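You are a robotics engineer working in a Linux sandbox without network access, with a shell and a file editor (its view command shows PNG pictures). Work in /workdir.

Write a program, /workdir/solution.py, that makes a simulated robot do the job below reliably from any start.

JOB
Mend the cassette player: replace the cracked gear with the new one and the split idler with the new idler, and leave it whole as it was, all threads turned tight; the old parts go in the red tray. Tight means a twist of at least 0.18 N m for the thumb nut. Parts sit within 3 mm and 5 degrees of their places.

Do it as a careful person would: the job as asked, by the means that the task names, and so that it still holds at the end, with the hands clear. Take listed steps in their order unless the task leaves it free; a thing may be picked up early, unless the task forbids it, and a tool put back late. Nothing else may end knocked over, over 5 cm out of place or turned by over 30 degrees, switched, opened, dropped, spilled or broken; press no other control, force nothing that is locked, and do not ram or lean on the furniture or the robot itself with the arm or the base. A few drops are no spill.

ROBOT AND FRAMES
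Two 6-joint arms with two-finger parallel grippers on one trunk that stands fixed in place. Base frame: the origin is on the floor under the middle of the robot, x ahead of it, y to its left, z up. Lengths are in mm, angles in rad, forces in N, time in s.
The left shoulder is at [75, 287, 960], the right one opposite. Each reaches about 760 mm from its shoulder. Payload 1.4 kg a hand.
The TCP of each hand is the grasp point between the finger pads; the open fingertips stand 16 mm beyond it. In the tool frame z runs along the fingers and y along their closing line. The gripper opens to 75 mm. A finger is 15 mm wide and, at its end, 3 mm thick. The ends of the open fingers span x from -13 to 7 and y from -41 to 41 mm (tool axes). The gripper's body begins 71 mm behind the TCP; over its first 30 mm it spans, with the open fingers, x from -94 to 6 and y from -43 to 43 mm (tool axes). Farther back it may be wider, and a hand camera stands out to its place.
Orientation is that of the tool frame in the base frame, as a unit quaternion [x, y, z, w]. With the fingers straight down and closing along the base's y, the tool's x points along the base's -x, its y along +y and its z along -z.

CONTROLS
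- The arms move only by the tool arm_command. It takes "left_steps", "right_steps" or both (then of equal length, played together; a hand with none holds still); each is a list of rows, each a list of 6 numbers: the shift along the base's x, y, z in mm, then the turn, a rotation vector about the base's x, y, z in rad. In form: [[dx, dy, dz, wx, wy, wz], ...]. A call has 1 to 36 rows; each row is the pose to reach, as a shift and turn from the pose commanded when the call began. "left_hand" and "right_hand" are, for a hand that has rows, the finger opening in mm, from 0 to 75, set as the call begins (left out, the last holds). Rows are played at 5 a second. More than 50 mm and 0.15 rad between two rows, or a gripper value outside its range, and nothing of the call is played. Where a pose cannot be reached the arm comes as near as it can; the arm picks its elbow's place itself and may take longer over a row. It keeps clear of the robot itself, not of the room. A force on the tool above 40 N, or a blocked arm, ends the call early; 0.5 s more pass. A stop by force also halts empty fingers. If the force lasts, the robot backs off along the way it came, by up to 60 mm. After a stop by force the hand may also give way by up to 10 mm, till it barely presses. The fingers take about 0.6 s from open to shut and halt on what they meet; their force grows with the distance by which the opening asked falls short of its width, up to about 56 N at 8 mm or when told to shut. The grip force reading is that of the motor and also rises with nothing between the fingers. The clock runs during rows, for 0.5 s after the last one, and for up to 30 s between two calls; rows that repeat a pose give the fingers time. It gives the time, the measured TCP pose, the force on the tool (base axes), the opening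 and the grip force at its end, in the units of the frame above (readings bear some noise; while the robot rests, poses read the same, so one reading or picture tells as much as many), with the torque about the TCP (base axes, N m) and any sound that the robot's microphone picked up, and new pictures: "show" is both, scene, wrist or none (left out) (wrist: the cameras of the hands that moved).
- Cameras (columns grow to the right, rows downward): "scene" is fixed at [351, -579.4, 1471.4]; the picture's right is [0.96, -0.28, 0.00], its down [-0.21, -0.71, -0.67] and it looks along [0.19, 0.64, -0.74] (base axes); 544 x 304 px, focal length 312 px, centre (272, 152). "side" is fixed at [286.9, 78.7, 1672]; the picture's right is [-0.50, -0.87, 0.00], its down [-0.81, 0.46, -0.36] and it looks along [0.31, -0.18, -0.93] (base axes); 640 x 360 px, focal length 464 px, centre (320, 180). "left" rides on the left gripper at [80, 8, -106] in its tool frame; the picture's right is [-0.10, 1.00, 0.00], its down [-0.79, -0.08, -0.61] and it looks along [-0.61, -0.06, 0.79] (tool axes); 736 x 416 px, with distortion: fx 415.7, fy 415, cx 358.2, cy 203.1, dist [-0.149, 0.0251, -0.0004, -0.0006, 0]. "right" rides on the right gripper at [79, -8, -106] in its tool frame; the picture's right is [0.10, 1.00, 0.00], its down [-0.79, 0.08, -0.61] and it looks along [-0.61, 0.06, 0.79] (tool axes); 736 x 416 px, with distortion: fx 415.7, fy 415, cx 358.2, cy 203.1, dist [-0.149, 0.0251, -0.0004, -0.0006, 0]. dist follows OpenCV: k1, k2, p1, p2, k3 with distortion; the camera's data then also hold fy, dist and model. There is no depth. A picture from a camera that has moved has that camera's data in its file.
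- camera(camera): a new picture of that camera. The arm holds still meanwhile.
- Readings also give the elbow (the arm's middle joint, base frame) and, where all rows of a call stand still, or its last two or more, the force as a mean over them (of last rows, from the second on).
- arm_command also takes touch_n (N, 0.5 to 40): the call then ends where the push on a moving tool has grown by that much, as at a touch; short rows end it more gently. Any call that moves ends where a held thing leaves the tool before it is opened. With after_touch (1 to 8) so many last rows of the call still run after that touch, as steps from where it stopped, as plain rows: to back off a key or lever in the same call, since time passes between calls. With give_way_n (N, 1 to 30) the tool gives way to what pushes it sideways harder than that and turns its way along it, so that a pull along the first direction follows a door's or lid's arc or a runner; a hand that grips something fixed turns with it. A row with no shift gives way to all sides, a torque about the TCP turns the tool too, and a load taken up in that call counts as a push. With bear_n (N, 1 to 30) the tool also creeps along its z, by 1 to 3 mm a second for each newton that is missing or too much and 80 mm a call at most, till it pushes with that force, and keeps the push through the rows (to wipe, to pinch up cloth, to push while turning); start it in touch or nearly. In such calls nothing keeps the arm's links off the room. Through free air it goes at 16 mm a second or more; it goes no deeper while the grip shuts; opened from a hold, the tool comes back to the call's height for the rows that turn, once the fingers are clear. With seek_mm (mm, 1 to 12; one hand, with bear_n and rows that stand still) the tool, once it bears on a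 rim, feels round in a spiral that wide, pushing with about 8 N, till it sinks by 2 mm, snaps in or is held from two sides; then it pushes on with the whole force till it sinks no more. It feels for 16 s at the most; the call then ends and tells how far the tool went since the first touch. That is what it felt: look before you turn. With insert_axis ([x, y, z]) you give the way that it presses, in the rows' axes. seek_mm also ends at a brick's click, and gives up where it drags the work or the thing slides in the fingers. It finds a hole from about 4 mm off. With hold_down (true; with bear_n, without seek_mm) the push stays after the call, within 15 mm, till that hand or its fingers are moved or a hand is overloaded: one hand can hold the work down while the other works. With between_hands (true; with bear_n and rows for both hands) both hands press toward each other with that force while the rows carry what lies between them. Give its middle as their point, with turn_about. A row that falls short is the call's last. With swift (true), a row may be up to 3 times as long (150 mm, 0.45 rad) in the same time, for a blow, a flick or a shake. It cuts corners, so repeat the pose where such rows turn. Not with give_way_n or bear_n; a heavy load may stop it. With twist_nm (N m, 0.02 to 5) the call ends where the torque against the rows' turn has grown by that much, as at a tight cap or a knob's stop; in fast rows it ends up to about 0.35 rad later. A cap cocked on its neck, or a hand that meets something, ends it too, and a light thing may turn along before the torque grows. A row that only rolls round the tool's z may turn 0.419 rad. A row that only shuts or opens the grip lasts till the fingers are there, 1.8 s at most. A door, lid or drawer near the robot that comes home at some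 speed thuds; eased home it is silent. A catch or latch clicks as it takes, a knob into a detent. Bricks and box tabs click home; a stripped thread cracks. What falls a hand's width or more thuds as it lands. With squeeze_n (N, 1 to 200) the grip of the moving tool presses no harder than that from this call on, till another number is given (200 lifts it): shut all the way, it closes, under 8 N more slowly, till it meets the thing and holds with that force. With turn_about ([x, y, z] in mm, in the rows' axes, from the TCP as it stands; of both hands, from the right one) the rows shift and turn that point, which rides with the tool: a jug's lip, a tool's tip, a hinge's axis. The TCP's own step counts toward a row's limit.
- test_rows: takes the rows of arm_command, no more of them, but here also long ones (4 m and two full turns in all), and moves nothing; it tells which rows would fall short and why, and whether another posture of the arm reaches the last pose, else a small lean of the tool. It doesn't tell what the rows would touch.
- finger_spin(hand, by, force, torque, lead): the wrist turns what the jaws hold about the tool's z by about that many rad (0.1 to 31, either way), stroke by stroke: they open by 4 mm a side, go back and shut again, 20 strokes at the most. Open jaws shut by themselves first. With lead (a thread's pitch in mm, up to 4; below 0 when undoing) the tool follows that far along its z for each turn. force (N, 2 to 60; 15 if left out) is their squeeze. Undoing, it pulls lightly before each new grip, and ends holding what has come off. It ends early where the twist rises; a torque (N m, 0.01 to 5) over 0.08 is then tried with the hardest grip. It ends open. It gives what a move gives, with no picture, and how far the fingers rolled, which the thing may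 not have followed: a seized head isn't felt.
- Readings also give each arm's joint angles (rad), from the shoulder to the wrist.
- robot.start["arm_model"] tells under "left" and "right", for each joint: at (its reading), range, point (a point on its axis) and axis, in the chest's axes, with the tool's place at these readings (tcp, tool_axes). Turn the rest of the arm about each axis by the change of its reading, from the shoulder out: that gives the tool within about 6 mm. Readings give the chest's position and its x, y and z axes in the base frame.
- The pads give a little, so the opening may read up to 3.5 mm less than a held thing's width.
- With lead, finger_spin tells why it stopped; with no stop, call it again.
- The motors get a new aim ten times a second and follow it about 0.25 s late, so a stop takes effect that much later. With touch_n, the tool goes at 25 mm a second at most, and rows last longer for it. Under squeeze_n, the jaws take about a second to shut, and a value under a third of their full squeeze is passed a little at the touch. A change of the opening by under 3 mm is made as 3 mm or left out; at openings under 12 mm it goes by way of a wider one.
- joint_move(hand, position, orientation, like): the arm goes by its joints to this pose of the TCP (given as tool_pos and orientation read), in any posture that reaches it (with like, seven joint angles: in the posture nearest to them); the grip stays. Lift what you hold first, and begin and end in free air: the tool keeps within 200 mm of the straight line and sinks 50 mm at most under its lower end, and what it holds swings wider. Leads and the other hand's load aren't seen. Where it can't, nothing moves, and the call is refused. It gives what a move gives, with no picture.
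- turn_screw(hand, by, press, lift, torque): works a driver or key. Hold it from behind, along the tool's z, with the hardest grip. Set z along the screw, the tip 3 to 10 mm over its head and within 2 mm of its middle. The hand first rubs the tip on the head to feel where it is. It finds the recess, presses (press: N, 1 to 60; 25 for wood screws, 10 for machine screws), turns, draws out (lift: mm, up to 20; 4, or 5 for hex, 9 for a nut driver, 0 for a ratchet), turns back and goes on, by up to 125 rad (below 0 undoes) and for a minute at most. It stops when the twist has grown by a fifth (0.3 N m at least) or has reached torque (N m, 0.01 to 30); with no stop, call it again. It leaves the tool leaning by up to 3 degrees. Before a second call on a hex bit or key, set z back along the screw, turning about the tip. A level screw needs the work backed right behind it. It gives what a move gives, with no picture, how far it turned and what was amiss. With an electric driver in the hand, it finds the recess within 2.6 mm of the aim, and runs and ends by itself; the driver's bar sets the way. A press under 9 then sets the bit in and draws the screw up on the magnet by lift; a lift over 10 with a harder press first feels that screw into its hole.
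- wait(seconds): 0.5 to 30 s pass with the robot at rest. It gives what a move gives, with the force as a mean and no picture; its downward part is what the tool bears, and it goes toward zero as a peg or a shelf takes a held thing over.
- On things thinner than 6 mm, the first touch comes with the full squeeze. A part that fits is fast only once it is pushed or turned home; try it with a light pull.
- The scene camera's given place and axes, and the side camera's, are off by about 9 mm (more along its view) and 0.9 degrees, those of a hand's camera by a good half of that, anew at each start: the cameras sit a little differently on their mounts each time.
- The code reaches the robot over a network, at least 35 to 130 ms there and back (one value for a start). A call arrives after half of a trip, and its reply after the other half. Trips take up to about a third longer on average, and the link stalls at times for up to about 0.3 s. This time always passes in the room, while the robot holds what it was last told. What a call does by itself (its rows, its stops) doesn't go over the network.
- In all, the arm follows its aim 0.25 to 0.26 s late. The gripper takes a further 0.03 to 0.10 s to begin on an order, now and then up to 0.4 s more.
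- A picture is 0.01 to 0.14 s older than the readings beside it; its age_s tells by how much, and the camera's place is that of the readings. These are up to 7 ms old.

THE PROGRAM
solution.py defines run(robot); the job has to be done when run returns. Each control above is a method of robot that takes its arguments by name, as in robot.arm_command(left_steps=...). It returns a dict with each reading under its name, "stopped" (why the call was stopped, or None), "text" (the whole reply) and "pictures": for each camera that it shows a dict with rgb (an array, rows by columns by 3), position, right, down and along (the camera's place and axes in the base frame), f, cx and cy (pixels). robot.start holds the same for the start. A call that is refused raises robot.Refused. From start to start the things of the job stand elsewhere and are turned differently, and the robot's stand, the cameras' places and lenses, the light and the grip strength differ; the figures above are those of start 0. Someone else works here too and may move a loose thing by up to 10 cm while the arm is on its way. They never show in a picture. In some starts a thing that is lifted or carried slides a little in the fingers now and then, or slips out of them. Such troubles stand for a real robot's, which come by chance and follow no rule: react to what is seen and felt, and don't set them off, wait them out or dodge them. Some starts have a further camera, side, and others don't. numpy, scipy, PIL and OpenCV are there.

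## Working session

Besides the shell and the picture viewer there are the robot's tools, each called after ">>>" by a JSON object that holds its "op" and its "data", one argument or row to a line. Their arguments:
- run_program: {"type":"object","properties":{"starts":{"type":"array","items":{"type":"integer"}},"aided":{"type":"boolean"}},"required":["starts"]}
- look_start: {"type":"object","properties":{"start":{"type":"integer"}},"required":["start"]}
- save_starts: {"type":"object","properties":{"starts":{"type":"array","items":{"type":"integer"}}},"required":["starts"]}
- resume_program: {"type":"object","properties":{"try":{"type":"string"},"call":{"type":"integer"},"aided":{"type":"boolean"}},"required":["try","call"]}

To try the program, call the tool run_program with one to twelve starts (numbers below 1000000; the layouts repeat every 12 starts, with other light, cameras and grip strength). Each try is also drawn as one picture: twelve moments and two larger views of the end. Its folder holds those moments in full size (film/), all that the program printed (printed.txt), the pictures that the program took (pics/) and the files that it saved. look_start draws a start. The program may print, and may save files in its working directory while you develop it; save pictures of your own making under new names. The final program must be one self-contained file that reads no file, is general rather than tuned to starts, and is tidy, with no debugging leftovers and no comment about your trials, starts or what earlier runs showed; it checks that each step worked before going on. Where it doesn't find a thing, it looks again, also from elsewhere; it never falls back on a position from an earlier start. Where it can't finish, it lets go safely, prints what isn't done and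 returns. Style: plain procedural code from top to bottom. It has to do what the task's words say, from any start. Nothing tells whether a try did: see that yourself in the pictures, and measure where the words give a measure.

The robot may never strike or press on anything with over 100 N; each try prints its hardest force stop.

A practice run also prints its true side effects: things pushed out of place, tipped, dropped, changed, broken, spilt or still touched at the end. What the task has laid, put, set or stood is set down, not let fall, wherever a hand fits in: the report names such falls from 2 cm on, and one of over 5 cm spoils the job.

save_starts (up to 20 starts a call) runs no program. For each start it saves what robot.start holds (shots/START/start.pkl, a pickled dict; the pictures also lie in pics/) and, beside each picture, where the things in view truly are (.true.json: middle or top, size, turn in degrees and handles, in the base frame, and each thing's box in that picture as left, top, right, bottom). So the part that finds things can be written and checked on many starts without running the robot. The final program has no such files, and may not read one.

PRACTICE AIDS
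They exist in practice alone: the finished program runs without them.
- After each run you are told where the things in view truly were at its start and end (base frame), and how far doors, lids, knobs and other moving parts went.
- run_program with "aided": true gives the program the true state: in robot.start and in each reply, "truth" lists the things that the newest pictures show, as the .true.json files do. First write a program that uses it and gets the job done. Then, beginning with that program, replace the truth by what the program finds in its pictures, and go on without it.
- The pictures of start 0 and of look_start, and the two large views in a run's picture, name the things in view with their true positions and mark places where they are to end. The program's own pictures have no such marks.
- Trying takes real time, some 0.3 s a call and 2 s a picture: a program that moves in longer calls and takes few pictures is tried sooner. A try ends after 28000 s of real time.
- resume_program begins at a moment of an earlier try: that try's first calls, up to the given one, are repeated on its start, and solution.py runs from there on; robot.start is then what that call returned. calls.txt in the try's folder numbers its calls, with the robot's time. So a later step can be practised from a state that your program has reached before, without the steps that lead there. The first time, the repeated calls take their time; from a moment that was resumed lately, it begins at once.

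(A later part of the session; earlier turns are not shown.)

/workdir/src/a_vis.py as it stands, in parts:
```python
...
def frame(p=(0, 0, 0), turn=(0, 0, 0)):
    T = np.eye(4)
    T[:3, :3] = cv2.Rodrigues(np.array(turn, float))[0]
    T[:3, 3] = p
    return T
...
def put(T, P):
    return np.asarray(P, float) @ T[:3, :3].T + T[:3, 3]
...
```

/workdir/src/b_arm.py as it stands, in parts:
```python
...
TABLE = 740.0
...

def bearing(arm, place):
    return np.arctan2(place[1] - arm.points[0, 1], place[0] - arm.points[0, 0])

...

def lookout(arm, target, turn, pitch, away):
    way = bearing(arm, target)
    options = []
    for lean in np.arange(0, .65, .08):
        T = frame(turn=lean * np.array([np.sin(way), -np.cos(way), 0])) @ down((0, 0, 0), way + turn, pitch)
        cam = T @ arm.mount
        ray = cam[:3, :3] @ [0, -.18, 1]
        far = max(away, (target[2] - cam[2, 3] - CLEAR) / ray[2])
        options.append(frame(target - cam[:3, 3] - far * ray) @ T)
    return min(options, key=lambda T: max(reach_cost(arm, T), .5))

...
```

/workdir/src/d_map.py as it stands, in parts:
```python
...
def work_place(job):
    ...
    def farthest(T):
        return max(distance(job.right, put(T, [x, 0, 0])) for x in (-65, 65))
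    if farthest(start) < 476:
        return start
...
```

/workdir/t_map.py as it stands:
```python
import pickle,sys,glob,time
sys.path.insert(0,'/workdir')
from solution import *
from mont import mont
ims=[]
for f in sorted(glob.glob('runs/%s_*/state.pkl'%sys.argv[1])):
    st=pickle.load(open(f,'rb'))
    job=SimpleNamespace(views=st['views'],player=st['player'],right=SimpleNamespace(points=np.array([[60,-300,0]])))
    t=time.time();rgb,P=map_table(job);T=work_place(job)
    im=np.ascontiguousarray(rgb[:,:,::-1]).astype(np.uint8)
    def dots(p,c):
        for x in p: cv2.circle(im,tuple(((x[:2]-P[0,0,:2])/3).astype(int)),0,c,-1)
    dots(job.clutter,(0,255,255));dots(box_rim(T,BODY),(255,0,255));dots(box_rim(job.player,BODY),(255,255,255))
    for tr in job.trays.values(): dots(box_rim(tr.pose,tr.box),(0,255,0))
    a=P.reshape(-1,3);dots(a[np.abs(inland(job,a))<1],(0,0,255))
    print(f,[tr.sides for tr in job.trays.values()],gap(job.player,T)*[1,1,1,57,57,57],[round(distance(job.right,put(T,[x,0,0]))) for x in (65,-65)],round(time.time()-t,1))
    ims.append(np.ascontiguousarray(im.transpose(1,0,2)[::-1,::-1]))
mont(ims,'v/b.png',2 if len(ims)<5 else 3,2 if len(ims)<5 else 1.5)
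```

View /workdir/v/b.png

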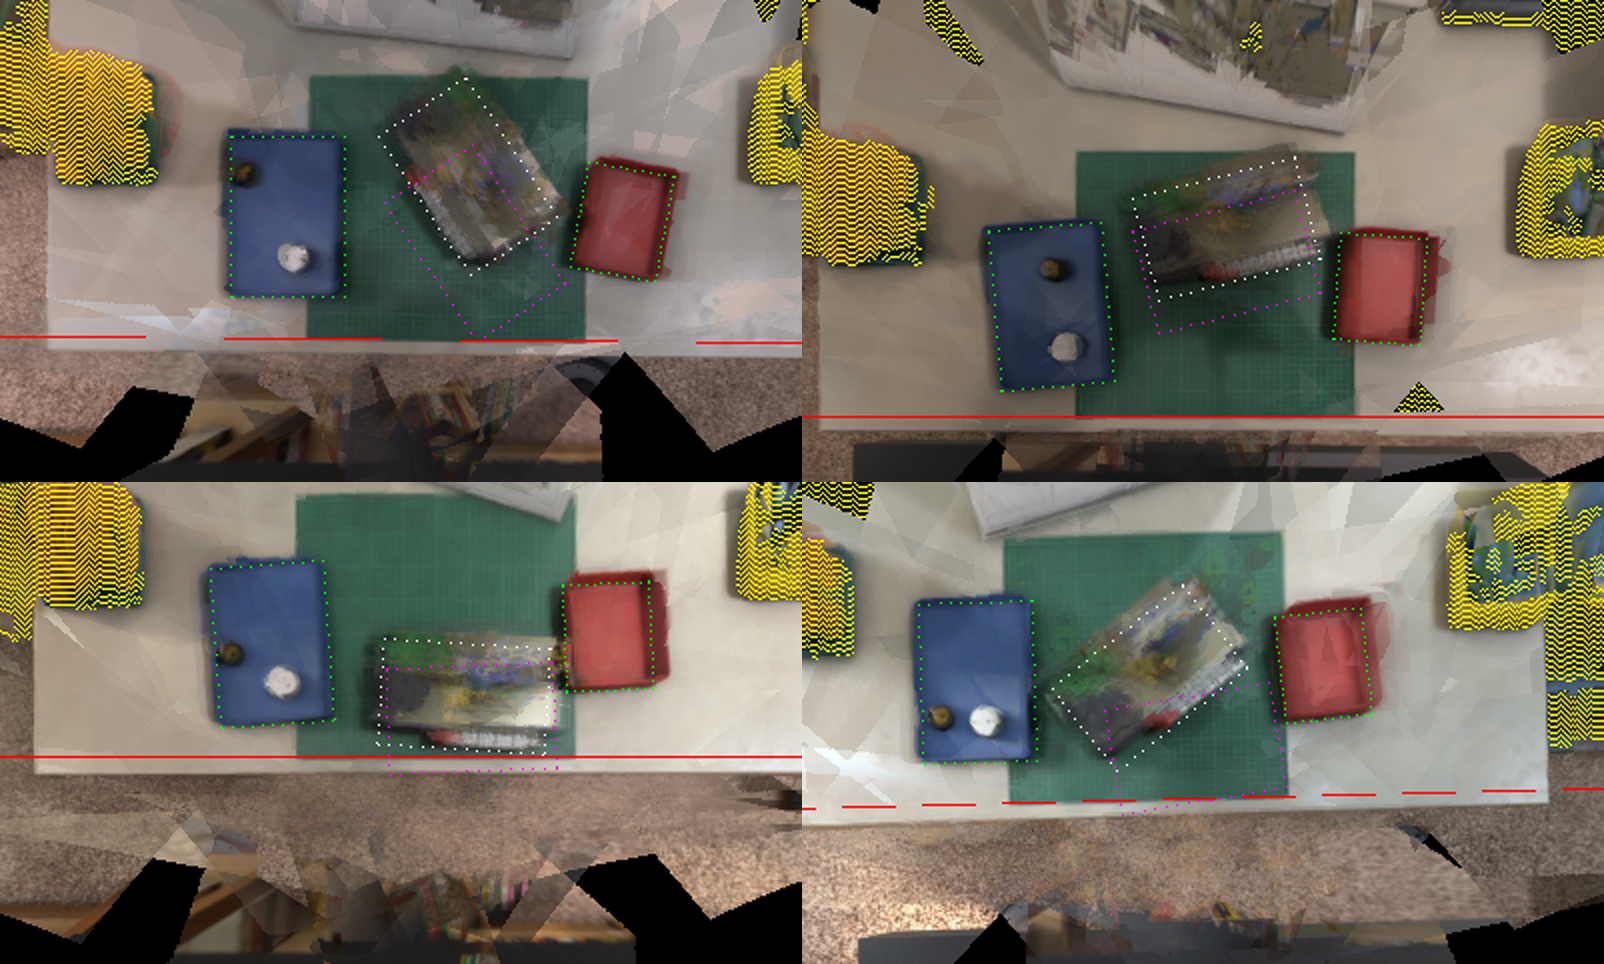

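```bash
cd /workdir && python3 - <<'E'
s=open('src/b_arm.py').read()
i=s.index('def bearing');j=s.index('def lookout')
s=s[:i]+'''def foot(arm):
    return put(frame(arm.fix[6:9], arm.fix[9:12]), [*arm.points[0, :2], TABLE + 100])[:2]

def bearing(arm, place):
    return np.arctan2(*(np.asarray(place)[:2] - foot(arm))[::-1])

def distance(arm, place):
    return np.linalg.norm(np.asarray(place)[..., :2] - foot(arm), axis=-1)

'''+s[j:]
open('src/b_arm.py','w').write(s)
s=open('src/d_map.py').read()
s=s.replace("""        return max(distance(job.right, put(T, [x, 0, 0])) for x in (-65, 65))
""","""        P = put(T, [[65, 0, 0], [0, 0, 0], [-65, 0, 0]])
        return max(*distance(job.right, P[:2]), min(distance(arm, P[2]) for arm in job.arms))
""")
open('src/d_map.py','w').write(s)
s=open('t_map.py').read()
s=s.replace("right=SimpleNamespace(points=np.array([[60,-300,0]])))","right=SimpleNamespace(points=np.array([[60,-300,0]]),fix=st['arms']['right']['fix']));job.arms=[SimpleNamespace(points=np.array([[60,300,0]]),fix=st['arms']['left']['fix']),job.right]")
open('t_map.py','w').write(s)
E
./build.sh a_vis.py b_arm.py c_task.py d_map.py dev.py x1.py; python3 t_map.py 014
```

```text
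runs/014_start1/state.pkl [array([166. , 141.1]), array([243., 174.])] [-90.   0.   0.   0.   0.  -0.] [331, 460] 2.3
runs/014_start3/state.pkl [array([166.5, 145.6]), array([244.1, 173.9])] [-60.   0.   0.   0.   0.  -0.] [421, 461] 2.3
runs/014_start4/state.pkl [array([169.3, 142.8]), array([243.5, 178.5])] [0. 0. 0. 0. 0. 0.] [420, 473] 1.0
runs/014_start6/state.pkl [array([168.3, 152.1]), array([247.3, 176.4])] [-120.   -70.     0.     0.     0.   -28.5] [436, 500] 2.1
```

>>> {"op": "run_program", "data": {
  "starts": [6,1],
  "aided": true
}}

```text
start 6: the program ran to its end; ended at 122 s after 82 calls; force stops 0; side effects: none; picture: runs/015_start6/film.png
truly, at the start (base frame, mm): cassette player middle [524.0, 75.0, 776.0], turned -53.0 degrees; gear middle [460.0, 315.0, 748.0], turned -90.0 degrees; idler middle [470.0, 384.0, 748.0], turned 94.0 degrees; reel wheel middle [552.0, 53.0, 782.0], turned -53.0 degrees; bridge bar middle [552.0, 53.0, 797.0], turned -53.0 degrees; thumb nut middle [513.0, 105.0, 808.0], turned -53.0 degrees; thumb nut middle [591.0, 0.0, 808.0], turned -53.0 degrees; cracked gear middle [520.0, 59.0, 777.0], turned -53.0 degrees; split idler middle [581.0, 48.0, 777.0], turned -53.0 degrees; deck scrap top [534.0, -183.0, 744.0], turned -85.0 degrees; red tray middle [534.0, -183.0, 752.0], turned -85.0 degrees; blue tray middle [525.0, 335.0, 746.0], turned -90.0 degrees
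truly, at the end (base frame, mm): cassette player middle [410.0, 35.0, 776.0], turned -88.0 degrees; gear middle [460.0, 315.0, 748.0], turned -90.0 degrees; idler middle [470.0, 384.0, 748.0], turned 94.0 degrees; reel wheel middle [421.0, 0.0, 782.0], turned -95.0 degrees; bridge bar middle [421.0, 0.0, 797.0], turned -88.0 degrees; thumb nut middle [418.0, 65.0, 808.0], turned -88.0 degrees; thumb nut middle [423.0, -65.0, 808.0], turned -88.0 degrees; cracked gear middle [397.0, 23.0, 777.0], turned -88.0 degrees; split idler middle [442.0, -19.0, 777.0], turned -88.0 degrees; deck scrap top [534.0, -183.0, 744.0], turned -85.0 degrees; red tray middle [534.0, -183.0, 752.0], turned -85.0 degrees; blue tray middle [525.0, 335.0, 746.0], turned -90.0 degrees; yellow tub middle [660.0, -442.0, 762.0], turned -90.0 degrees
mount 0.82 mount 0.81 0.70/4 0.76/4 0.83/1 0.72/2 0.67/2 0.71/2 [2.1 1.9 1.6 1.7 1.4 1.6 2.1]
fix [0.6 0.8 0.1 0.5 0.2 1.2] [ 9.2 -6.6  0.1] [-0.1 -0.4  0.4] [-1.1  0.2 -0.5] [ 0.1 -0.4  0. ]
0.71/4 0.75/3 0.75/2 0.72/1 0.75/4 0.71/2 [1.5 1.1 1.2 2.2 1.7 2.7 1.1]
fix [-1.3  0.6  0.3 -0.  -0.3 -2.3] [ 2.2 -7.2 -1.9] [ 0.1 -0.6  0.4] [-0.9  0.2 -0.1] [-0.1 -0.4  0.1]
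shift left 0 0.30000000000000004 2.4754011047669557 [-130.   -60.     0.     0.     0.    -0.6]
t89.2 tip [-35.2  -0.1  43.6] z-axis [16.7  0.1] yaw -0 q [0.43, 1.01, 1.02, 0.85, 1.43, -0.45] w 21.3 F [1.4, -0.9, 0.1] M [-0.06, 0.02, 0.06] lead [ 0.8 -1.3  3.7 -0.  -0.3 -0.2]
  q0.65 [-130.2  -58.3   -0.7    0.2    0.3  -34.1] slip [ 0. -0.  0. -0. -0. -0.] lead [ 0.8 -1.2 11.2 -0.  -0.3 -0.2] [-3.5, 1.6, -4.2]
  q0.66 [-130.2  -58.5   -1.1    0.2    0.3  -34.1] slip [ 0.2 -0.1  0.1 -0.1 -0.2 -0. ] lead [ 0.8 -1.3 18.7 -0.1 -0.5 -0.2] [-1.3, 1.5, -6.1]
  q0.65 [-129.8  -58.8   -1.5    0.1    0.2  -34. ] slip [ 0.5 -0.2  0.3 -0.3 -0.5 -0. ] lead [ 1.1 -1.6 26.3 -0.3 -0.9 -0.2] [-3.2, 3.0, -8.4]
  q0.65 [-101.2  -45.3   -1.6    0.2   -0.1  -25.2] slip [-1.1 -0.8 -0.1 -0.7  1.1  0.1] lead [-10.5  -6.   26.1  -0.7   0.5  -2. ] [7.5, -2.1, -7.8]
  q0.65 [-58.9 -29.5  -1.3   0.2  -0.1 -14.8] slip [-0.8 -1.5  0.2 -1.4  0.9  0. ] lead [-9.3 -8.6 26.1 -1.4  0.3 -1.9] [6.8, -2.2, -8.4]
  q0.65 [-17.6 -11.6  -1.2   0.2  -0.1  -4.4] slip [-0.9 -2.2  0.6 -2.   0.9 -0. ] lead [ -8.5 -10.8  26.   -2.2   0.5  -1.7] [6.7, -0.9, -9.9]
  q0.62 [-1.3 -3.5 -1.2  0.2 -0.1 -0.3] slip [-0.8 -2.9  1.  -2.7  0.8 -0.1] lead [ -9.8 -14.3  25.9  -2.9   0.3  -2. ] [6.6, -0.5, -8.0]
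  q0.61 [ 2.  -2.2 -1.1  0.1 -0.   0. ] slip [-0.8 -3.1  1.1 -2.9  0.6 -0.1] lead [ -7.9 -16.5  25.9  -3.2   0.3  -2. ] [2.4, 3.4, -9.2]
  q0.61 [ 2.4 -1.9 -1.   0.1 -0.2  0.1] slip [-0.4 -3.3  1.2 -3.1  0.3 -0.1] lead [ -5.7 -18.4  26.   -3.4  -0.1  -1.9] [0.2, 4.7, -10.0]
  q0.61 [ 2.3 -1.7 -1.   0.1 -0.1  0.1] slip [-0.1 -3.5  1.3 -3.3 -0.  -0. ] lead [ -3.5 -20.   25.9  -3.7  -0.4  -1.8] [-0.3, 5.7, -9.4]
  q0.61 [ 1.8 -1.4 -0.1  0.2 -0.   0.1] slip [-0.1 -3.4  1.3 -3.3  0.  -0. ] lead [ -3.9 -19.8   2.9  -3.6  -0.3  -1.8] [6.1, 1.3, 1.5]
t120.6 tip [-26.2  -4.7  44.3] z-axis [14.8 -0.3] yaw -1 q [0.66, 0.76, 1.47, 0.74, 1.37, -0.84] w 40.6 F [4.3, -2.0, 0.4] M [0.11, 0.12, 0.03] lead [  0.4 -10.2   2.8  -2.3  -0.6  -0.7]

start 1: the program ran to its end; ended at 128 s after 81 calls; force stops 0; side effects: none; picture: runs/015_start1/film.png
truly, at the start (base frame, mm): cassette player middle [538.0, -99.0, 776.0], turned -146.0 degrees; gear middle [410.0, 154.0, 748.0], turned -90.0 degrees; idler middle [533.0, 231.0, 748.0], turned -61.0 degrees; reel wheel middle [515.0, -127.0, 782.0], turned -146.0 degrees; bridge bar middle [515.0, -127.0, 797.0], turned -146.0 degrees; thumb nut middle [568.0, -90.0, 808.0], turned -146.0 degrees; thumb nut middle [461.0, -163.0, 808.0], turned -146.0 degrees; cracked gear middle [522.0, -95.0, 777.0], turned -146.0 degrees; split idler middle [509.0, -155.0, 777.0], turned -146.0 degrees; deck scrap top [471.0, -333.0, 744.0], turned -100.0 degrees; red tray middle [471.0, -333.0, 752.0], turned -100.0 degrees; blue tray middle [475.0, 174.0, 746.0], turned -90.0 degrees
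truly, at the end (base frame, mm): cassette player middle [445.0, -104.0, 776.0], turned -146.0 degrees; gear middle [410.0, 154.0, 748.0], turned -90.0 degrees; idler middle [533.0, 231.0, 748.0], turned -61.0 degrees; reel wheel middle [421.0, -131.0, 782.0], turned -146.0 degrees; bridge bar middle [421.0, -131.0, 797.0], turned -146.0 degrees; thumb nut middle [475.0, -95.0, 808.0], turned -146.0 degrees; thumb nut middle [367.0, -168.0, 808.0], turned -146.0 degrees; cracked gear middle [428.0, -100.0, 777.0], turned -146.0 degrees; split idler middle [416.0, -160.0, 777.0], turned -146.0 degrees; deck scrap top [471.0, -333.0, 744.0], turned -100.0 degrees; red tray middle [471.0, -333.0, 752.0], turned -100.0 degrees; blue tray middle [475.0, 174.0, 746.0], turned -90.0 degrees; orange t-shirt middle [591.0, 433.0, 781.0], its own corners (two of the hem, then the upper outer ends) [[590.0, 422.0, 783.0], [598.0, 426.0, 745.0], [610.0, 493.0, 745.0], [648.0, 390.0, 745.0]], the middle of its top edge [652.0, 438.0, 746.0], 17% lying open; leaflet middle [831.0, -56.0, 873.0], turned -96.0 degrees; teal tray middle [600.0, 440.0, 746.0], turned -90.0 degrees
mount 0.79 mount 0.82 0.78/1 0.75/5 0.73/2 0.80/2 0.72/2 0.73/2 [2.  1.4 1.6 1.9 1.7 2.2 1.5]
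fix [-1.3  0.4  0.3  2.1 -2.6 -0.8] [28.3  4.4 -5.7] [ 0.2 -0.8  0.3] [-1.4  0.1  0.1] [-0.1 -0.1 -0. ]
0.64/1 0.70/3 0.80/2 0.65/1 0.67/4 0.75/1 [1.6 2.7 2.2 2.6 2.8 2.2 2.2]
fix [-0.4  0.1  1.5  1.8 -0.9  0.8] [22.5 22.5  1. ] [ 1.1 -0.  -0.3] [-1.2  0.   0. ] [-0.1  0.1 -0. ]
shift right 3.141592653589793 0.30000000000000004 2.489878838067146 [-90.   0.   0.   0.   0.  -0.]
t93.5 tip [-32.7  -0.1  48.6] z-axis [-16.8  -0.2] yaw -180 q [0.4, 0.95, 1.12, 0.75, 1.55, -0.19] w 21.1 F [0.5, 0.4, 0.9] M [0.03, 0.04, -0.01] lead [ 0.2  0.5  0.  -0.1  0.2  0. ]
  q0.73 [-89.9  -1.2  -0.4  -0.1   0.1  -0. ] slip [ 0.  0. -0. -0. -0.  0.] lead [ 0.6  0.3  7.7 -0.   0.1  0.1] [-3.0, -1.1, -3.1]
  q0.72 [-90.1  -0.8  -0.6  -0.1   0.1  -0. ] slip [ 0.  -0.  -0.   0.  -0.1 -0. ] lead [ 0.4  0.8 15.4 -0.   0.1  0.1] [-7.9, -3.6, -6.6]
  q0.73 [-88.4   0.   -1.3  -0.1   0.2  -0.1] slip [ 1.   0.4 -0.6  0.4 -1.  -0. ] lead [ 2.   1.5 22.8  0.4 -0.9 -0. ] [-3.7, -0.8, -8.9]
  q0.72 [-58.7   0.7  -1.3  -0.2  -0.1   1.3] slip [-2.   0.5  0.6  0.3  1.8 -0.2] lead [-13.7   2.9  22.5   0.1   1.7   1.1] [8.3, 1.4, -9.6]
  q0.73 [-9.   3.1 -0.8 -0.2  0.   0.7] slip [-1.   1.4 -0.2  1.   0.9 -0.4] lead [-8.9  6.  22.8  0.8  0.9  1.4] [5.5, 1.4, -10.5]
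  q0.73 [ 0.3  1.6 -0.8 -0.1  0.   0.4] slip [-0.4  1.9 -0.7  1.6  0.3 -0.4] lead [-8.8  7.6 22.8  1.4  0.4  1.8] [5.6, 0.6, -10.9]
  q0.73 [ 2.   1.5 -0.5 -0.2  0.1  0.1] slip [-0.2  1.8 -0.8  1.5  0.1 -0.4] lead [-6.8  9.3 23.   1.3  0.2  1.9] [4.5, -0.1, -10.2]
  q0.73 [ 3.6  1.5 -0.4 -0.2  0.2 -0.1] slip [ 0.2  2.  -1.1  1.7 -0.3 -0.4] lead [-3.1 10.8 23.1  1.5 -0.   1.8] [3.1, -0.7, -10.0]
  q0.73 [ 4.3  1.3 -0.4 -0.2  0.1 -0.2] slip [ 1.   2.4 -1.7  2.1 -1.  -0.4] lead [ 1.1 12.  23.1  1.9 -0.9  1.6] [-0.6, -2.2, -10.4]
  q0.73 [ 4.1  1.5 -0.3 -0.2  0.2 -0.1] slip [ 1.6  2.7 -2.1  2.4 -1.7 -0.4] lead [ 5.1 13.5 23.1  2.2 -1.4  1.5] [-2.5, -2.7, -9.3]
  q0.72 [ 4.   1.4  0.8 -0.2  0.2 -0.1] slip [ 1.5  2.6 -2.   2.4 -1.6 -0.4] lead [ 5.  13.4  0.3  2.2 -1.4  1.5] [1.3, -0.3, 2.4]
t126.5 tip [-39.5  -4.   49.6] z-axis [-15.8   0.4] yaw -178 q [0.49, 0.65, 1.65, 0.52, 1.59, -0.12] w 40.3 F [-1.5, -1.2, 0.3] M [-0.11, 0.07, -0.07] lead [ 1.6  6.  -0.3  1.3 -0.2  0.8]
```

```bash
cd /workdir && ls && wc -l src/* && cat build.sh && cat src/a_vis.py
```

```text
ba0.pkl
ba0.py
build.sh
explore_head.py
fing.py
fing2.py
kin.py
km.py
lay.py
mont.py
pics
pm.pkl
pm.py
runs
shots
solution.py
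spot.pkl
src
start0
t_map.py
t_spot.py
t_spot2.py
tmp1.py
tmp2.py
tmp3.py
tmp4.py
tmp5.py
tmp6.py
v
vis.py
zoom.py
  202 src/a_vis.py
  244 src/b_arm.py
  133 src/c_task.py
   88 src/d_map.py
   43 src/dev.py
   50 src/x1.py
  760 total
#!/bin/bash
cd /workdir/src && cat "$@" > ../solution.py && python3 -c "import ast;ast.parse(open('../solution.py').read())"
import cv2
import numpy as np
from scipy.ndimage import gaussian_filter1d
from scipy.spatial.transform import Rotation as Rot

def frame(p=(0, 0, 0), turn=(0, 0, 0)):
    T = np.eye(4)
    T[:3, :3] = cv2.Rodrigues(np.array(turn, float))[0]
    T[:3, 3] = p
    return T
def twist(T):
    return np.r_[T[:3, 3], Rot.from_matrix(T[:3, :3]).as_rotvec()]
inv = np.linalg.inv
def put(T, P):
    return np.asarray(P, float) @ T[:3, :3].T + T[:3, 3]
def read_tool(r, h):
    return frame(r[h + '_tool_pos'], Rot.from_quat(r[h + '_orientation']).as_rotvec())
def read_cam(p):
    return frame(p['position'], Rot.from_matrix(np.array([p['right'], p['down'], p['along']]).T).as_rotvec())
def project(pic, P):
    z = np.maximum(P[..., 2], 1.0)
    x, y = P[..., 0] / z, P[..., 1] / z
    k1, k2, p1, p2, k3 = pic.get('dist', np.zeros(5))
    r2 = x * x + y * y
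    g = 1 + r2 * (k1 + r2 * (k2 + r2 * k3))
    u = x * g + 2 * p1 * x * y + p2 * (r2 + 2 * x * x)
    v = y * g + 2 * p2 * x * y + p1 * (r2 + 2 * y * y)
    return np.stack([pic['f'] * u + pic['cx'], pic.get('fy', pic['f']) * v + pic['cy']], -1)
def profiles(img, uv, nrm, reach, span=1.5):
    t = np.arange(-reach, reach + .01, .5)
    tan = nrm[:, ::-1] * [1, -1]
    acc = 0
    ss = np.linspace(-span, span, 5)
    for s in ss:
        m = (uv + s * tan)[:, None] + t[None, :, None] * nrm[:, None]
        acc = acc + cv2.remap(img, m.astype(np.float32), None, cv2.INTER_LINEAR, borderMode=cv2.BORDER_REPLICATE)
    return t, acc / len(ss)

ANY = (0, 0, 0)
LIGHT, DARK = (.58, .58, .58), (-.58, -.58, -.58)
BRASS, BLUE, GREEN = (.9, .3, -1.2), (-1., -.2, 1.2), (-1., 1.2, -.6)

def drum(x, y, r, z0, z1, tint=None, rim=None, n=None):
    a = np.linspace(0, 2 * np.pi, n or int(10 + 2.5 * r), endpoint=False)
    out = np.c_[np.cos(a), np.sin(a)]
    return dict(xy=[x, y] + r * out, out=out, z0=z0, z1=z1, tint=tint, rim=rim)

def slab(x0, x1, y0, y1, z0, z1, tint=None, rim=None, n=None):
    c = np.array([[x0, y0], [x1, y0], [x1, y1], [x0, y1], [x0, y0]], float)
    xy, out = [], []
    for k, (a, b) in enumerate(zip(c, c[1:])):
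        L = np.linalg.norm(b - a)
        m = n[k % 2] if n else int(2 + L / 3)
        xy.append(np.linspace(a + (b - a) / L, b - (b - a) / L, m))
        out.append(np.tile((b - a)[::-1] * [1, -1] / L, (m, 1)))
    return dict(xy=np.vstack(xy), out=np.vstack(out), z0=z0, z1=z1, tint=tint, rim=rim)

def at_height(xy, z):
    return np.c_[xy, np.broadcast_to(z, len(xy))]

def paint(img, uv, value, margin=7):
    hull = cv2.convexHull(np.clip(uv, -3000, 3000).astype(np.int32))
    cv2.fillConvexPoly(img, hull, value)
    cv2.polylines(img, [hull], True, value, margin)

def outline(pic, T, s):
    return project(pic, put(T, np.vstack([at_height(s['xy'], s['z0']), at_height(s['xy'], s['z1'])])))

def edges(pic, T, solids, hidden, keep=None):
    eye = inv(T)[:3, 3]
    top = np.where(hidden, 1e4, -1e4).astype(np.float32)
    layer = np.full(hidden.shape, -1e4, np.float32)
    for s in sorted(solids, key=lambda s: s['z1']):
        paint(layer, outline(pic, T, s), float(s['z1']))
    top = np.maximum(top, layer)
    rows = []
    for k, s in enumerate(solids):
        near = ((eye[:2] - s['xy']) * s['out']).sum(1) > 0
        n = len(near)
        for tint, z, use, low in ((s['tint'], np.where(near, s['z0'], s['z1']), np.ones(n, bool), near), (s['rim'], s['z1'], near, np.zeros(n, bool))):
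            if tint is not None:
                rows.append(np.c_[at_height(s['xy'], z), -s['out'][:, 1], s['out'][:, 0], np.zeros(n), np.tile(tint, (n, 1)), np.full(n, s['z1']), np.full(n, k), np.arange(n), low][use])
    E = np.vstack(rows)
    uv = project(pic, put(T, E[:, :3]))
    h, w = top.shape
    E, uv = (a[(uv > 4).all(1) & (uv < [w - 5, h - 5]).all(1)] for a in (E, uv))
    return E[top[uv[:, 1].astype(int), uv[:, 0].astype(int)] <= E[:, 9] + .01]

def fit(pic, T0, make_edges, spread, reach=20, span=1.5):
    img = pic['rgb'].astype(np.float32)
    x = np.zeros(6)
    prior = np.diag(1 / np.square(spread))
    while True:
        T = T0 @ frame(x[:3], x[3:])
        E = make_edges(T)
        if len(E) < 8:
            return T, 0.0, prior, None
        uv = project(pic, put(T, E[:, :3]))
        tan = project(pic, put(T, E[:, :3] + .1 * E[:, 3:6])) - uv
        nrm = tan[:, ::-1] * [-1, 1] / np.linalg.norm(tan, axis=1, keepdims=True)
        J = np.stack([((project(pic, put(T0 @ frame((x + d)[:3], (x + d)[3:]), E[:, :3])) - uv) * nrm).sum(1) / 1e-4 for d in np.eye(6) * 1e-4], 1)
        t, prof = profiles(img, uv, nrm, reach + 3, span)
        slope = gaussian_filter1d(prof, 2.0, axis=1, order=1) * 2
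        level = gaussian_filter1d(prof.mean(2), 4.0, axis=1) + 25
        step = np.where(E[:, None, 6:9].any(2), -(slope * E[:, None, 6:9]).sum(2), np.linalg.norm(slope, axis=2)) / level
        peak = (step[:, 1:-1] > step[:, :-2]) & (step[:, 1:-1] >= step[:, 2:]) & (step[:, 1:-1] > .012)
        sub = (step[:, :-2] - step[:, 2:]) / np.minimum(2 * (step[:, :-2] - 2 * step[:, 1:-1] + step[:, 2:]), -1e-9)
        where = t[1:-1] + .5 * np.clip(sub, -1, 1)
        mass = peak * np.minimum(step[:, 1:-1] / .06, 1) ** 2
        d = np.zeros(6)
        for sigma in np.geomspace(reach / 2, max(reach / 6, .6), 8):
            like = mass * np.exp(-.5 * ((where - (J @ d)[:, None]) / sigma) ** 2)
            total = like.sum(1)
            aim = (like * where).sum(1) / (total + 1e-9)
            w = total / (total + .15)
            H = J.T @ (J * w[:, None]) / sigma ** 2 / 4
            d = np.linalg.solve(H + prior, J.T @ (w * aim) / sigma ** 2 / 4 - prior @ x)
        x = x + d
        if reach <= 3:
            return T0 @ frame(x[:3], x[3:]), float(np.mean(w)), H, (E, uv + nrm * aim[:, None], nrm, w)
        reach = max(3, reach / 2)

def show(pic, dbg, scale=2, gamma=.7):
    im = (255 * (pic['rgb'][:, :, ::-1] / 255.) ** gamma).astype(np.uint8)
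    im = cv2.resize(im, None, fx=scale, fy=scale, interpolation=cv2.INTER_CUBIC)
    for d in dbg:
        if d is None: continue
        for uv, w in zip(d[1], d[3]):
            cv2.circle(im, tuple(((uv + .5) * scale).astype(int)), 1, (0, 255, 0) if w > .4 else (0, 0, 255), -1)
    return im

FINGER = np.array([[-31.5, .6, -18.4], [-5.2, -.05, 14.6], [5.6, .35, 16], [6.75, 2.6, 15.2], [6.8, 7.4, -12], [6.9, 12.6, -24.9]])
def finger_edges(opening):
    rows = []
    for side in (1, -1):
        V = (FINGER + [0, opening / 2, 0]) * [1, side, 1]
        for a, b, n in zip(V, V[1:], (14, 5, 3, 12, 8)):
            rows.append(np.c_[a + np.linspace(.12, .88, n)[:, None] * (b - a), np.tile((a - b) * side / np.linalg.norm(b - a), (n, 1)), np.tile(DARK, (n, 1))])
    return np.vstack(rows)
def finger_mask(pic, mount, opening):
    mask = np.zeros(pic['rgb'].shape[:2], np.uint8)
    for side in (1, -1):
        for V in (FINGER[:5], np.array([FINGER[0], FINGER[4], [7, 0, -12], [7, 28, -58], [7, 30, -72], [-70, 0, -72], [7, 0, -72]])):
            paint(mask, project(pic, put(inv(mount), (V + [0, opening / 2, 0]) * [1, side, 1])), 1)
    paint(mask, project(pic, put(inv(mount), [[7, y, z] for y in np.linspace(-70, 70, 9) for z in (-59, -90)])), 1)
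    return mask > 0

def top_view(pic, cam, centre, half, grain, hidden=None, yaw=0.0):
    gx, gy = np.meshgrid(*(np.arange(-h, h + .01, grain) for h in half))
    P = put(frame(centre, [0, 0, yaw]), np.stack([gx, gy, 0 * gx], -1))
    C = put(inv(cam), P)
    uv = project(pic, C).astype(np.float32)
    clear = np.ones(pic['rgb'].shape[:2], np.uint8) if hidden is None else (~hidden).astype(np.uint8)
    seen = (cv2.remap(clear, uv, None, cv2.INTER_NEAREST) > 0) & (C[..., 2] > 20)
    blur = max(.3, .4 * grain * pic['f'] / np.linalg.norm(cam[:3, 3] - centre))
    rgb = cv2.remap(cv2.GaussianBlur(pic['rgb'].astype(np.float32), (0, 0), blur), uv, None, cv2.INTER_LINEAR, borderMode=cv2.BORDER_REPLICATE)
    return rgb, seen, P

def hues(rgb):
    r, g, b = np.moveaxis(np.asarray(rgb, np.float32), -1, 0)
    total = r + g + b + 30
    return np.stack([(r - g) / total, (b - (r + g) / 2) / total, .15 * np.log(total)], -1)

def player_sketch(grain):
    x, y = np.meshgrid(np.arange(-174, 105, grain), np.arange(-99, 85, grain))
    img = np.tile(np.float32([50, 100, 80]), x.shape + (1,))
    for x0, x1, y0, y1, colour in ((-160, 90, -70, 70, (55, 55, 60)), (-154, 84, -63, 63, (130, 127, 108)), (-151, -71, 12, 60, (45, 105, 55)), (-72, -49, -88, -70, (170, 60, 60)), (-47, 70, -88, -70, (180, 180, 180))):
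        img[(x > x0) & (x < x1) & (y > y0) & (y < y1)] = colour
    for cx, cy, r, colour in ((-119, -26, 31, (60, 60, 65)), (-24, -22, 21, (170, 140, 70)), (0, 0, 25, (100, 110, 135))):
        img[np.hypot(x - cx, y - cy) < r] = colour
    return cv2.GaussianBlur(np.clip(hues(img), -CLIP, CLIP), (0, 0), 1.0), np.array([x[0, 0], y[0, 0]])

CLIP = np.float32([.08, .1, 9])
def spot_player(pic, cam, centre, hidden=None):
    grain = 4.0
    rgb, seen, P = top_view(pic, cam, centre, (440, 440), grain, hidden)
    view = np.clip(hues(rgb), -CLIP, CLIP)
    view[~seen] = view[seen].mean(0) if seen.any() else 0
    sketch, corner = player_sketch(grain)
    mid = (view.shape[0] - 1) / 2
    found = []
    for deg in range(0, 360, 4):
        A = cv2.getRotationMatrix2D((mid, mid), deg, 1)
        score = cv2.matchTemplate(cv2.warpAffine(view, A, view.shape[:2], borderMode=cv2.BORDER_REPLICATE), sketch, cv2.TM_CCOEFF_NORMED)
        for _ in range(3):
            _, top, _, at = cv2.minMaxLoc(score)
            found.append((top, frame(centre, [0, 0, np.radians(deg)]) @ frame([*((np.array(at) - mid) * grain - corner), -32])))
            cv2.circle(score, at, 12, -1, -1)
    poses = []
    for _, T in sorted(found, key=lambda f: -f[0]):
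        if all(np.linalg.norm(twist(inv(U) @ T) * [1, 1, 1, 150, 150, 150]) > 45 for U in poses):
            poses.append(T)
        if len(poses) == 8:
            break
    return poses

PLATE = 32.0
STEEL = (-.4, .2, 1.2)
DECK = [slab(-153.9, 83.7, -63.5, 63.4, 31.9, 31.9, LIGHT), drum(-118.8, -26, 30.9, 31.9, 36.1, DARK), slab(-150.8, -70.9, 12.1, 60, 31.9, 32.8, GREEN), drum(-39, 46.8, 13.6, 32, 46)]
DECK += [drum(x, y, 2.3, 31.9, 33.2, STEEL) for x, y in ((76.2, -57), (-75.2, -56.9), (76, 57.8))]
DECK += [drum(x, 0, 5.8, 31.9, 53, BRASS) for x in (-65, 65)]
WORKS = [drum(x, 0, 12.6, 61, 75, BRASS) for x in (-65, 65)] + [drum(x, 0, 3.05, 75.02, 75.02, DARK) for x in (-65, 65)] + [drum(-24.1, -22, 20.8, 33, 42, BRASS), drum(0, 0, 25, 44, 51.4, BLUE), slab(-78, 78, -11, 11, 53, 61), drum(0, 0, 3.1, 61.02, 61.02, DARK), drum(20.5, 20.2, 17.5, 33, 42)]
```

```bash
cd /workdir && cat src/b_arm.py
```

```text
from types import SimpleNamespace
from scipy.optimize import least_squares

JOINTS = [0, 1, 3, 4, 5, 6]
TABLE = 740.0
CLEAR = TABLE + 118

class Trouble(Exception):
    pass

def new_arm(job, side):
    m = job.reply['arm_model'][side]
    axes, points, zero, span = (np.array(m[k], float)[JOINTS] for k in ('axis', 'point', 'at', 'range'))
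    tool = frame(m['tcp'], Rot.from_matrix(np.array(m['tool_axes']).T).as_rotvec())
    span[2, 0] = .3
    return SimpleNamespace(job=job, side=side, axes=axes / np.linalg.norm(axes, axis=1, keepdims=True), points=points, zero=zero, span=span, tool=tool,
                           chest=frame(job.reply['chest position']), fix=np.zeros(18), mount=None, player=None, goal=read_tool(job.reply, side), opening=75.0)

def forward(arm, q):
    T, ways, places = arm.chest, [], []
    for axis, point, angle in zip(arm.axes, arm.points, q - arm.zero):
        ways.append(T[:3, :3] @ axis)
        places.append(put(T, point))
        link = frame(turn=axis * angle)
        link[:3, 3] = point - link[:3, :3] @ point
        T = T @ link
    T = T @ arm.tool
    return T, np.c_[np.cross(ways, T[:3, 3] - places), ways].T

def gap(A, B):
    return np.r_[B[:3, 3] - A[:3, 3], Rot.from_matrix(B[:3, :3] @ A[:3, :3].T).as_rotvec()]

def joints(arm):
    return np.array(arm.job.reply[arm.side + '_joint angles'])[JOINTS]

def solve(arm, T):
    goal = inv(frame(arm.fix[6:9], arm.fix[9:12])) @ T @ inv(frame(arm.fix[12:15], arm.fix[15:]))
    bearing = np.arctan2(*(goal[1::-1, 3] - arm.points[0, 1::-1]))
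    q = np.array([bearing * arm.axes[0, 2], .7, 1.3, 1.1, 1.57, 0])
    scale = np.repeat([1, 200], 3)
    for _ in range(40):
        here, J = forward(arm, q + arm.fix[:6])
        miss, J = gap(here, goal) * scale, J * scale[:, None]
        if np.linalg.norm(miss) < .1:
            break
        step = J.T @ np.linalg.solve(J @ J.T + 9 * np.eye(6), miss)
        q = np.clip(q + step * min(1, .6 / np.abs(step).max()), *arm.span.T)
    return q, np.linalg.norm(miss)

def corrected(arm, q, fix):
    return frame(fix[6:9], fix[9:12]) @ forward(arm, q + fix[:6])[0] @ frame(fix[12:15], fix[15:])

def tool_pose(arm):
    q = joints(arm)
    return corrected(arm, q, arm.fix) @ inv(forward(arm, q)[0]) @ read_tool(arm.job.reply, arm.side)

def play(arm, rows, opening=None, **options):
    if opening is not None:
        arm.opening = options[arm.side + '_hand'] = float(opening)
    reply = arm.job.reply = arm.job.robot.arm_command(**{arm.side + '_steps': np.round(rows, 5).tolist()}, **options)
    if reply['stopped'] or 'out of reach' in reply['text']:
        print('RESET', said(arm.job))
        arm.goal = read_tool(reply, arm.side)
    else:
        arm.goal = frame(arm.goal[:3, 3] + rows[-1][:3], rows[-1][3:]) @ frame(-arm.goal[:3, 3]) @ arm.goal
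    return reply

def lead(arm):
    return gap(read_tool(arm.job.reply, arm.side), arm.goal)

def sweep(arm, poses, **options):
    path = [forward(arm, solve(arm, T)[0])[0] for T in poses]
    return play(arm, np.array([gap(path[0], T) for T in path[1:]]), **options)

def as_read(arm, T):
    now = read_tool(arm.job.reply, arm.side)
    q = joints(arm)
    J = forward(arm, q)[1]
    fixed = forward(arm, q + arm.fix[:6])[1]
    tilt = frame(turn=arm.fix[9:12])[:3, :3].T
    miss = gap(tool_pose(arm), T)
    miss = np.r_[tilt @ miss[:3], tilt @ miss[3:]]
    scale = np.repeat([1, 200], 3)
    A = fixed * scale[:, None]
    dq = A.T @ np.linalg.solve(A @ A.T + 25 * np.eye(6), miss * scale)
    return miss + (J - fixed) @ dq

def glide(arm, T, pace=20.0, gain=1.0, **options):
    move = as_read(arm, T) * gain
    n = int(np.clip(np.ceil(max(np.linalg.norm(move[:3]) / pace, np.linalg.norm(move[3:]) / .1)), 1, 36))
    return play(arm, np.arange(1, n + 1)[:, None] / n * move, **options)

def travel(arm, T, opening=None):
    q0, (q1, miss) = joints(arm), solve(arm, T)
    if miss > 25:
        print('MISS', miss, T[:3, 3])
    legs = int(np.ceil(np.abs(q1 - q0).max() / 1.8 + 1e-6))
    for leg in range(legs):
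        a = joints(arm)
        b = q0 + (q1 - q0) * (leg + 1) / legs
        first = forward(arm, a)[0]
        for n in range(1, 37):
            rows = np.array([gap(first, forward(arm, a + (b - a) * k / n)[0]) for k in range(n + 1)])
            step = np.diff(rows, axis=0)
            if np.linalg.norm(step[:, :3], axis=1).max() < 35 and np.linalg.norm(step[:, 3:], axis=1).max() < .14:
                break
        play(arm, rows[1:], opening)

def settle(arm, T, within=1.5, tries=6):
    for _ in range(tries):
        miss = gap(tool_pose(arm), T)
        if np.linalg.norm(miss[:2]) < within and abs(miss[2]) < 2 * within and np.linalg.norm(miss[3:]) < .025:
            return True
        glide(arm, T, gain=.7)
    return False

def down(place, yaw, pitch=0.0):
    return frame(place, [0, 0, yaw]) @ frame(turn=[0, -pitch, 0]) @ np.diag([-1., 1, -1, 1])

def raised(T, by):
    return frame([0, 0, by]) @ T

def fingers(arm, opening, **options):
    play(arm, np.zeros((1, 6)), opening, **options)
    return width(arm)

def width(arm):
    return arm.job.reply[arm.side + '_grip_width']

def snap(arm):
    pic = play(arm, np.zeros((2, 6)), show='wrist')['pictures'][arm.side]
    arm.job.keep(arm, pic)
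    return pic

def find_mount(arm, pic):
    given = inv(read_tool(arm.job.reply, arm.side)) @ read_cam(pic)
    E = finger_edges(width(arm))
    T, quality, _, _ = fit(pic, inv(given), lambda T: E, [5, 5, 7, .006, .006, .006], reach=40)
    arm.mount = inv(T)
    return quality

def eye(arm):
    return tool_pose(arm) @ arm.mount

def sight_player(arm, pic, guess, solids, reach=16, spread=(8, 8, 8, .04, .04, .04), hidden=None):
    mask = finger_mask(pic, arm.mount, width(arm))
    if hidden is not None:
        mask |= hidden
    T, quality, H, dbg = fit(pic, inv(eye(arm)) @ guess, lambda T: edges(pic, T, solids, mask), spread, reach)
    arm.job.draw(pic, [dbg], 'player %.2f' % quality)
    return eye(arm) @ T, quality, H

def level(T):
    return frame([T[0, 3], T[1, 3], TABLE], [0, 0, np.arctan2(T[1, 0], T[0, 0])])

def foot(arm):
    return put(frame(arm.fix[6:9], arm.fix[9:12]), [*arm.points[0, :2], TABLE + 100])[:2]

def bearing(arm, place):
    return np.arctan2(*(np.asarray(place)[:2] - foot(arm))[::-1])

def distance(arm, place):
    return np.linalg.norm(np.asarray(place)[..., :2] - foot(arm), axis=-1)

def lookout(arm, target, turn, pitch, away):
    way = bearing(arm, target)
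    options = []
    for lean in np.arange(0, .65, .08):
        T = frame(turn=lean * np.array([np.sin(way), -np.cos(way), 0])) @ down((0, 0, 0), way + turn, pitch)
        cam = T @ arm.mount
        ray = cam[:3, :3] @ [0, -.18, 1]
        far = max(away, (target[2] - cam[2, 3] - CLEAR) / ray[2])
        options.append(frame(target - cam[:3, 3] - far * ray) @ T)
    return min(options, key=lambda T: max(reach_cost(arm, T), .5))

def reach_cost(arm, T):
    q, miss = solve(arm, T)
    return miss + 30 * max(0, .75 - q[2]) + 30 * max(0, abs(q[5]) - 1.85) + 30 * max(0, abs(q[3]) - 1.4)

def calibrate(arm, sightings, player):
    prior = np.r_[np.full(6, .05), 25, 25, 25, .03, .03, .03, 1.5, 1.5, 1.5, .01, .01, .01]
    def misses(fix):
        return np.concatenate([root @ twist(inv(corrected(arm, q, fix) @ seen) @ player) for q, seen, root in sightings] + [fix / prior])
    result = least_squares(misses, arm.fix, x_scale=prior, max_nfev=12)
    arm.fix = result.x
    return np.linalg.norm(result.fun[:-18].reshape(-1, 6), axis=1)

def note(arm, T, H):
    q = joints(arm)
    noise = np.diag(np.square([1, 1, .7, .003, .003, .003]))
    root = np.linalg.cholesky(inv(inv(H + np.diag([.01] * 3 + [100] * 3)) + noise)).T
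    return q, inv(corrected(arm, q, arm.fix)) @ T, root

def home(arm):
    travel(arm, down([290, 1.15 * arm.points[0, 1], 960], 0), 0)

def find_player(arm, solids):
    job = arm.job
    middle = np.array([480, 0, TABLE + PLATE])
    places = [middle + [0, y, 0] for y in (-40, 80, -140)]
    if job.player is not None:
        places.insert(0, put(job.player, [-35, 0, PLATE]))
    for turn in (0, .6, -.6):
        for place in places:
            travel(arm, lookout(arm, place, turn, .1, 330), 0)
            pic = snap(arm)
            for guess in spot_player(pic, eye(arm), place, finger_mask(pic, arm.mount, width(arm))):
                T, quality, H = sight_player(arm, pic, guess, solids, 24, (15, 15, 15, .07, .07, .07))
                if quality > .55:
                    return T, H
            print('no spot', arm.side)
    raise Trouble('the cassette player was not found')

def survey(arm):
    job = arm.job
    T, H = find_player(arm, DECK + WORKS)
    if job.player is None:
        job.player = level(T)
    sightings = [note(arm, T, H)]
    calibrate(arm, sightings, job.player)
    mid = put(job.player, [-25, 0, 45])
    views = []
    for turn, pitch, away in ((0, .4, 230), (.9, 0, 300), (1.5, 0, 220), (0, 0, 220), (-.9, 0, 300), (-1.5, 0, 220)):
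        travel(arm, lookout(arm, mid, turn, pitch, away))
        pic = snap(arm)
        T, quality, H = sight_player(arm, pic, job.player, DECK + WORKS, 24, (15, 15, 15, .07, .07, .07))
        e = twist(inv(job.player) @ T)
        if quality > .45:
            sightings.append(note(arm, T, H))
        res = calibrate(arm, sightings, job.player)
        views.append((pic, job.reply))
        print('%.2f/%.0f' % (quality, np.linalg.norm(e[:3])), end=' ')
    print(res)
    arm.player = job.player
    side = np.sign(arm.points[0, 1])
    for y, turn in ((200, 0), (330, 0), (330, .8 * side), (330, -.8 * side)):
        travel(arm, lookout(arm, np.array([470, y * side, TABLE]), turn, -.1, 380))
        views.append((snap(arm), job.reply))
    last = job.reply
    for pic, job.reply in views:
        job.views.append((pic, eye(arm), finger_mask(pic, arm.mount, width(arm))))
    job.reply = last
    print('fix', np.degrees(arm.fix[:6]), arm.fix[6:9], np.degrees(arm.fix[9:12]), arm.fix[12:15], np.degrees(arm.fix[15:]))
```

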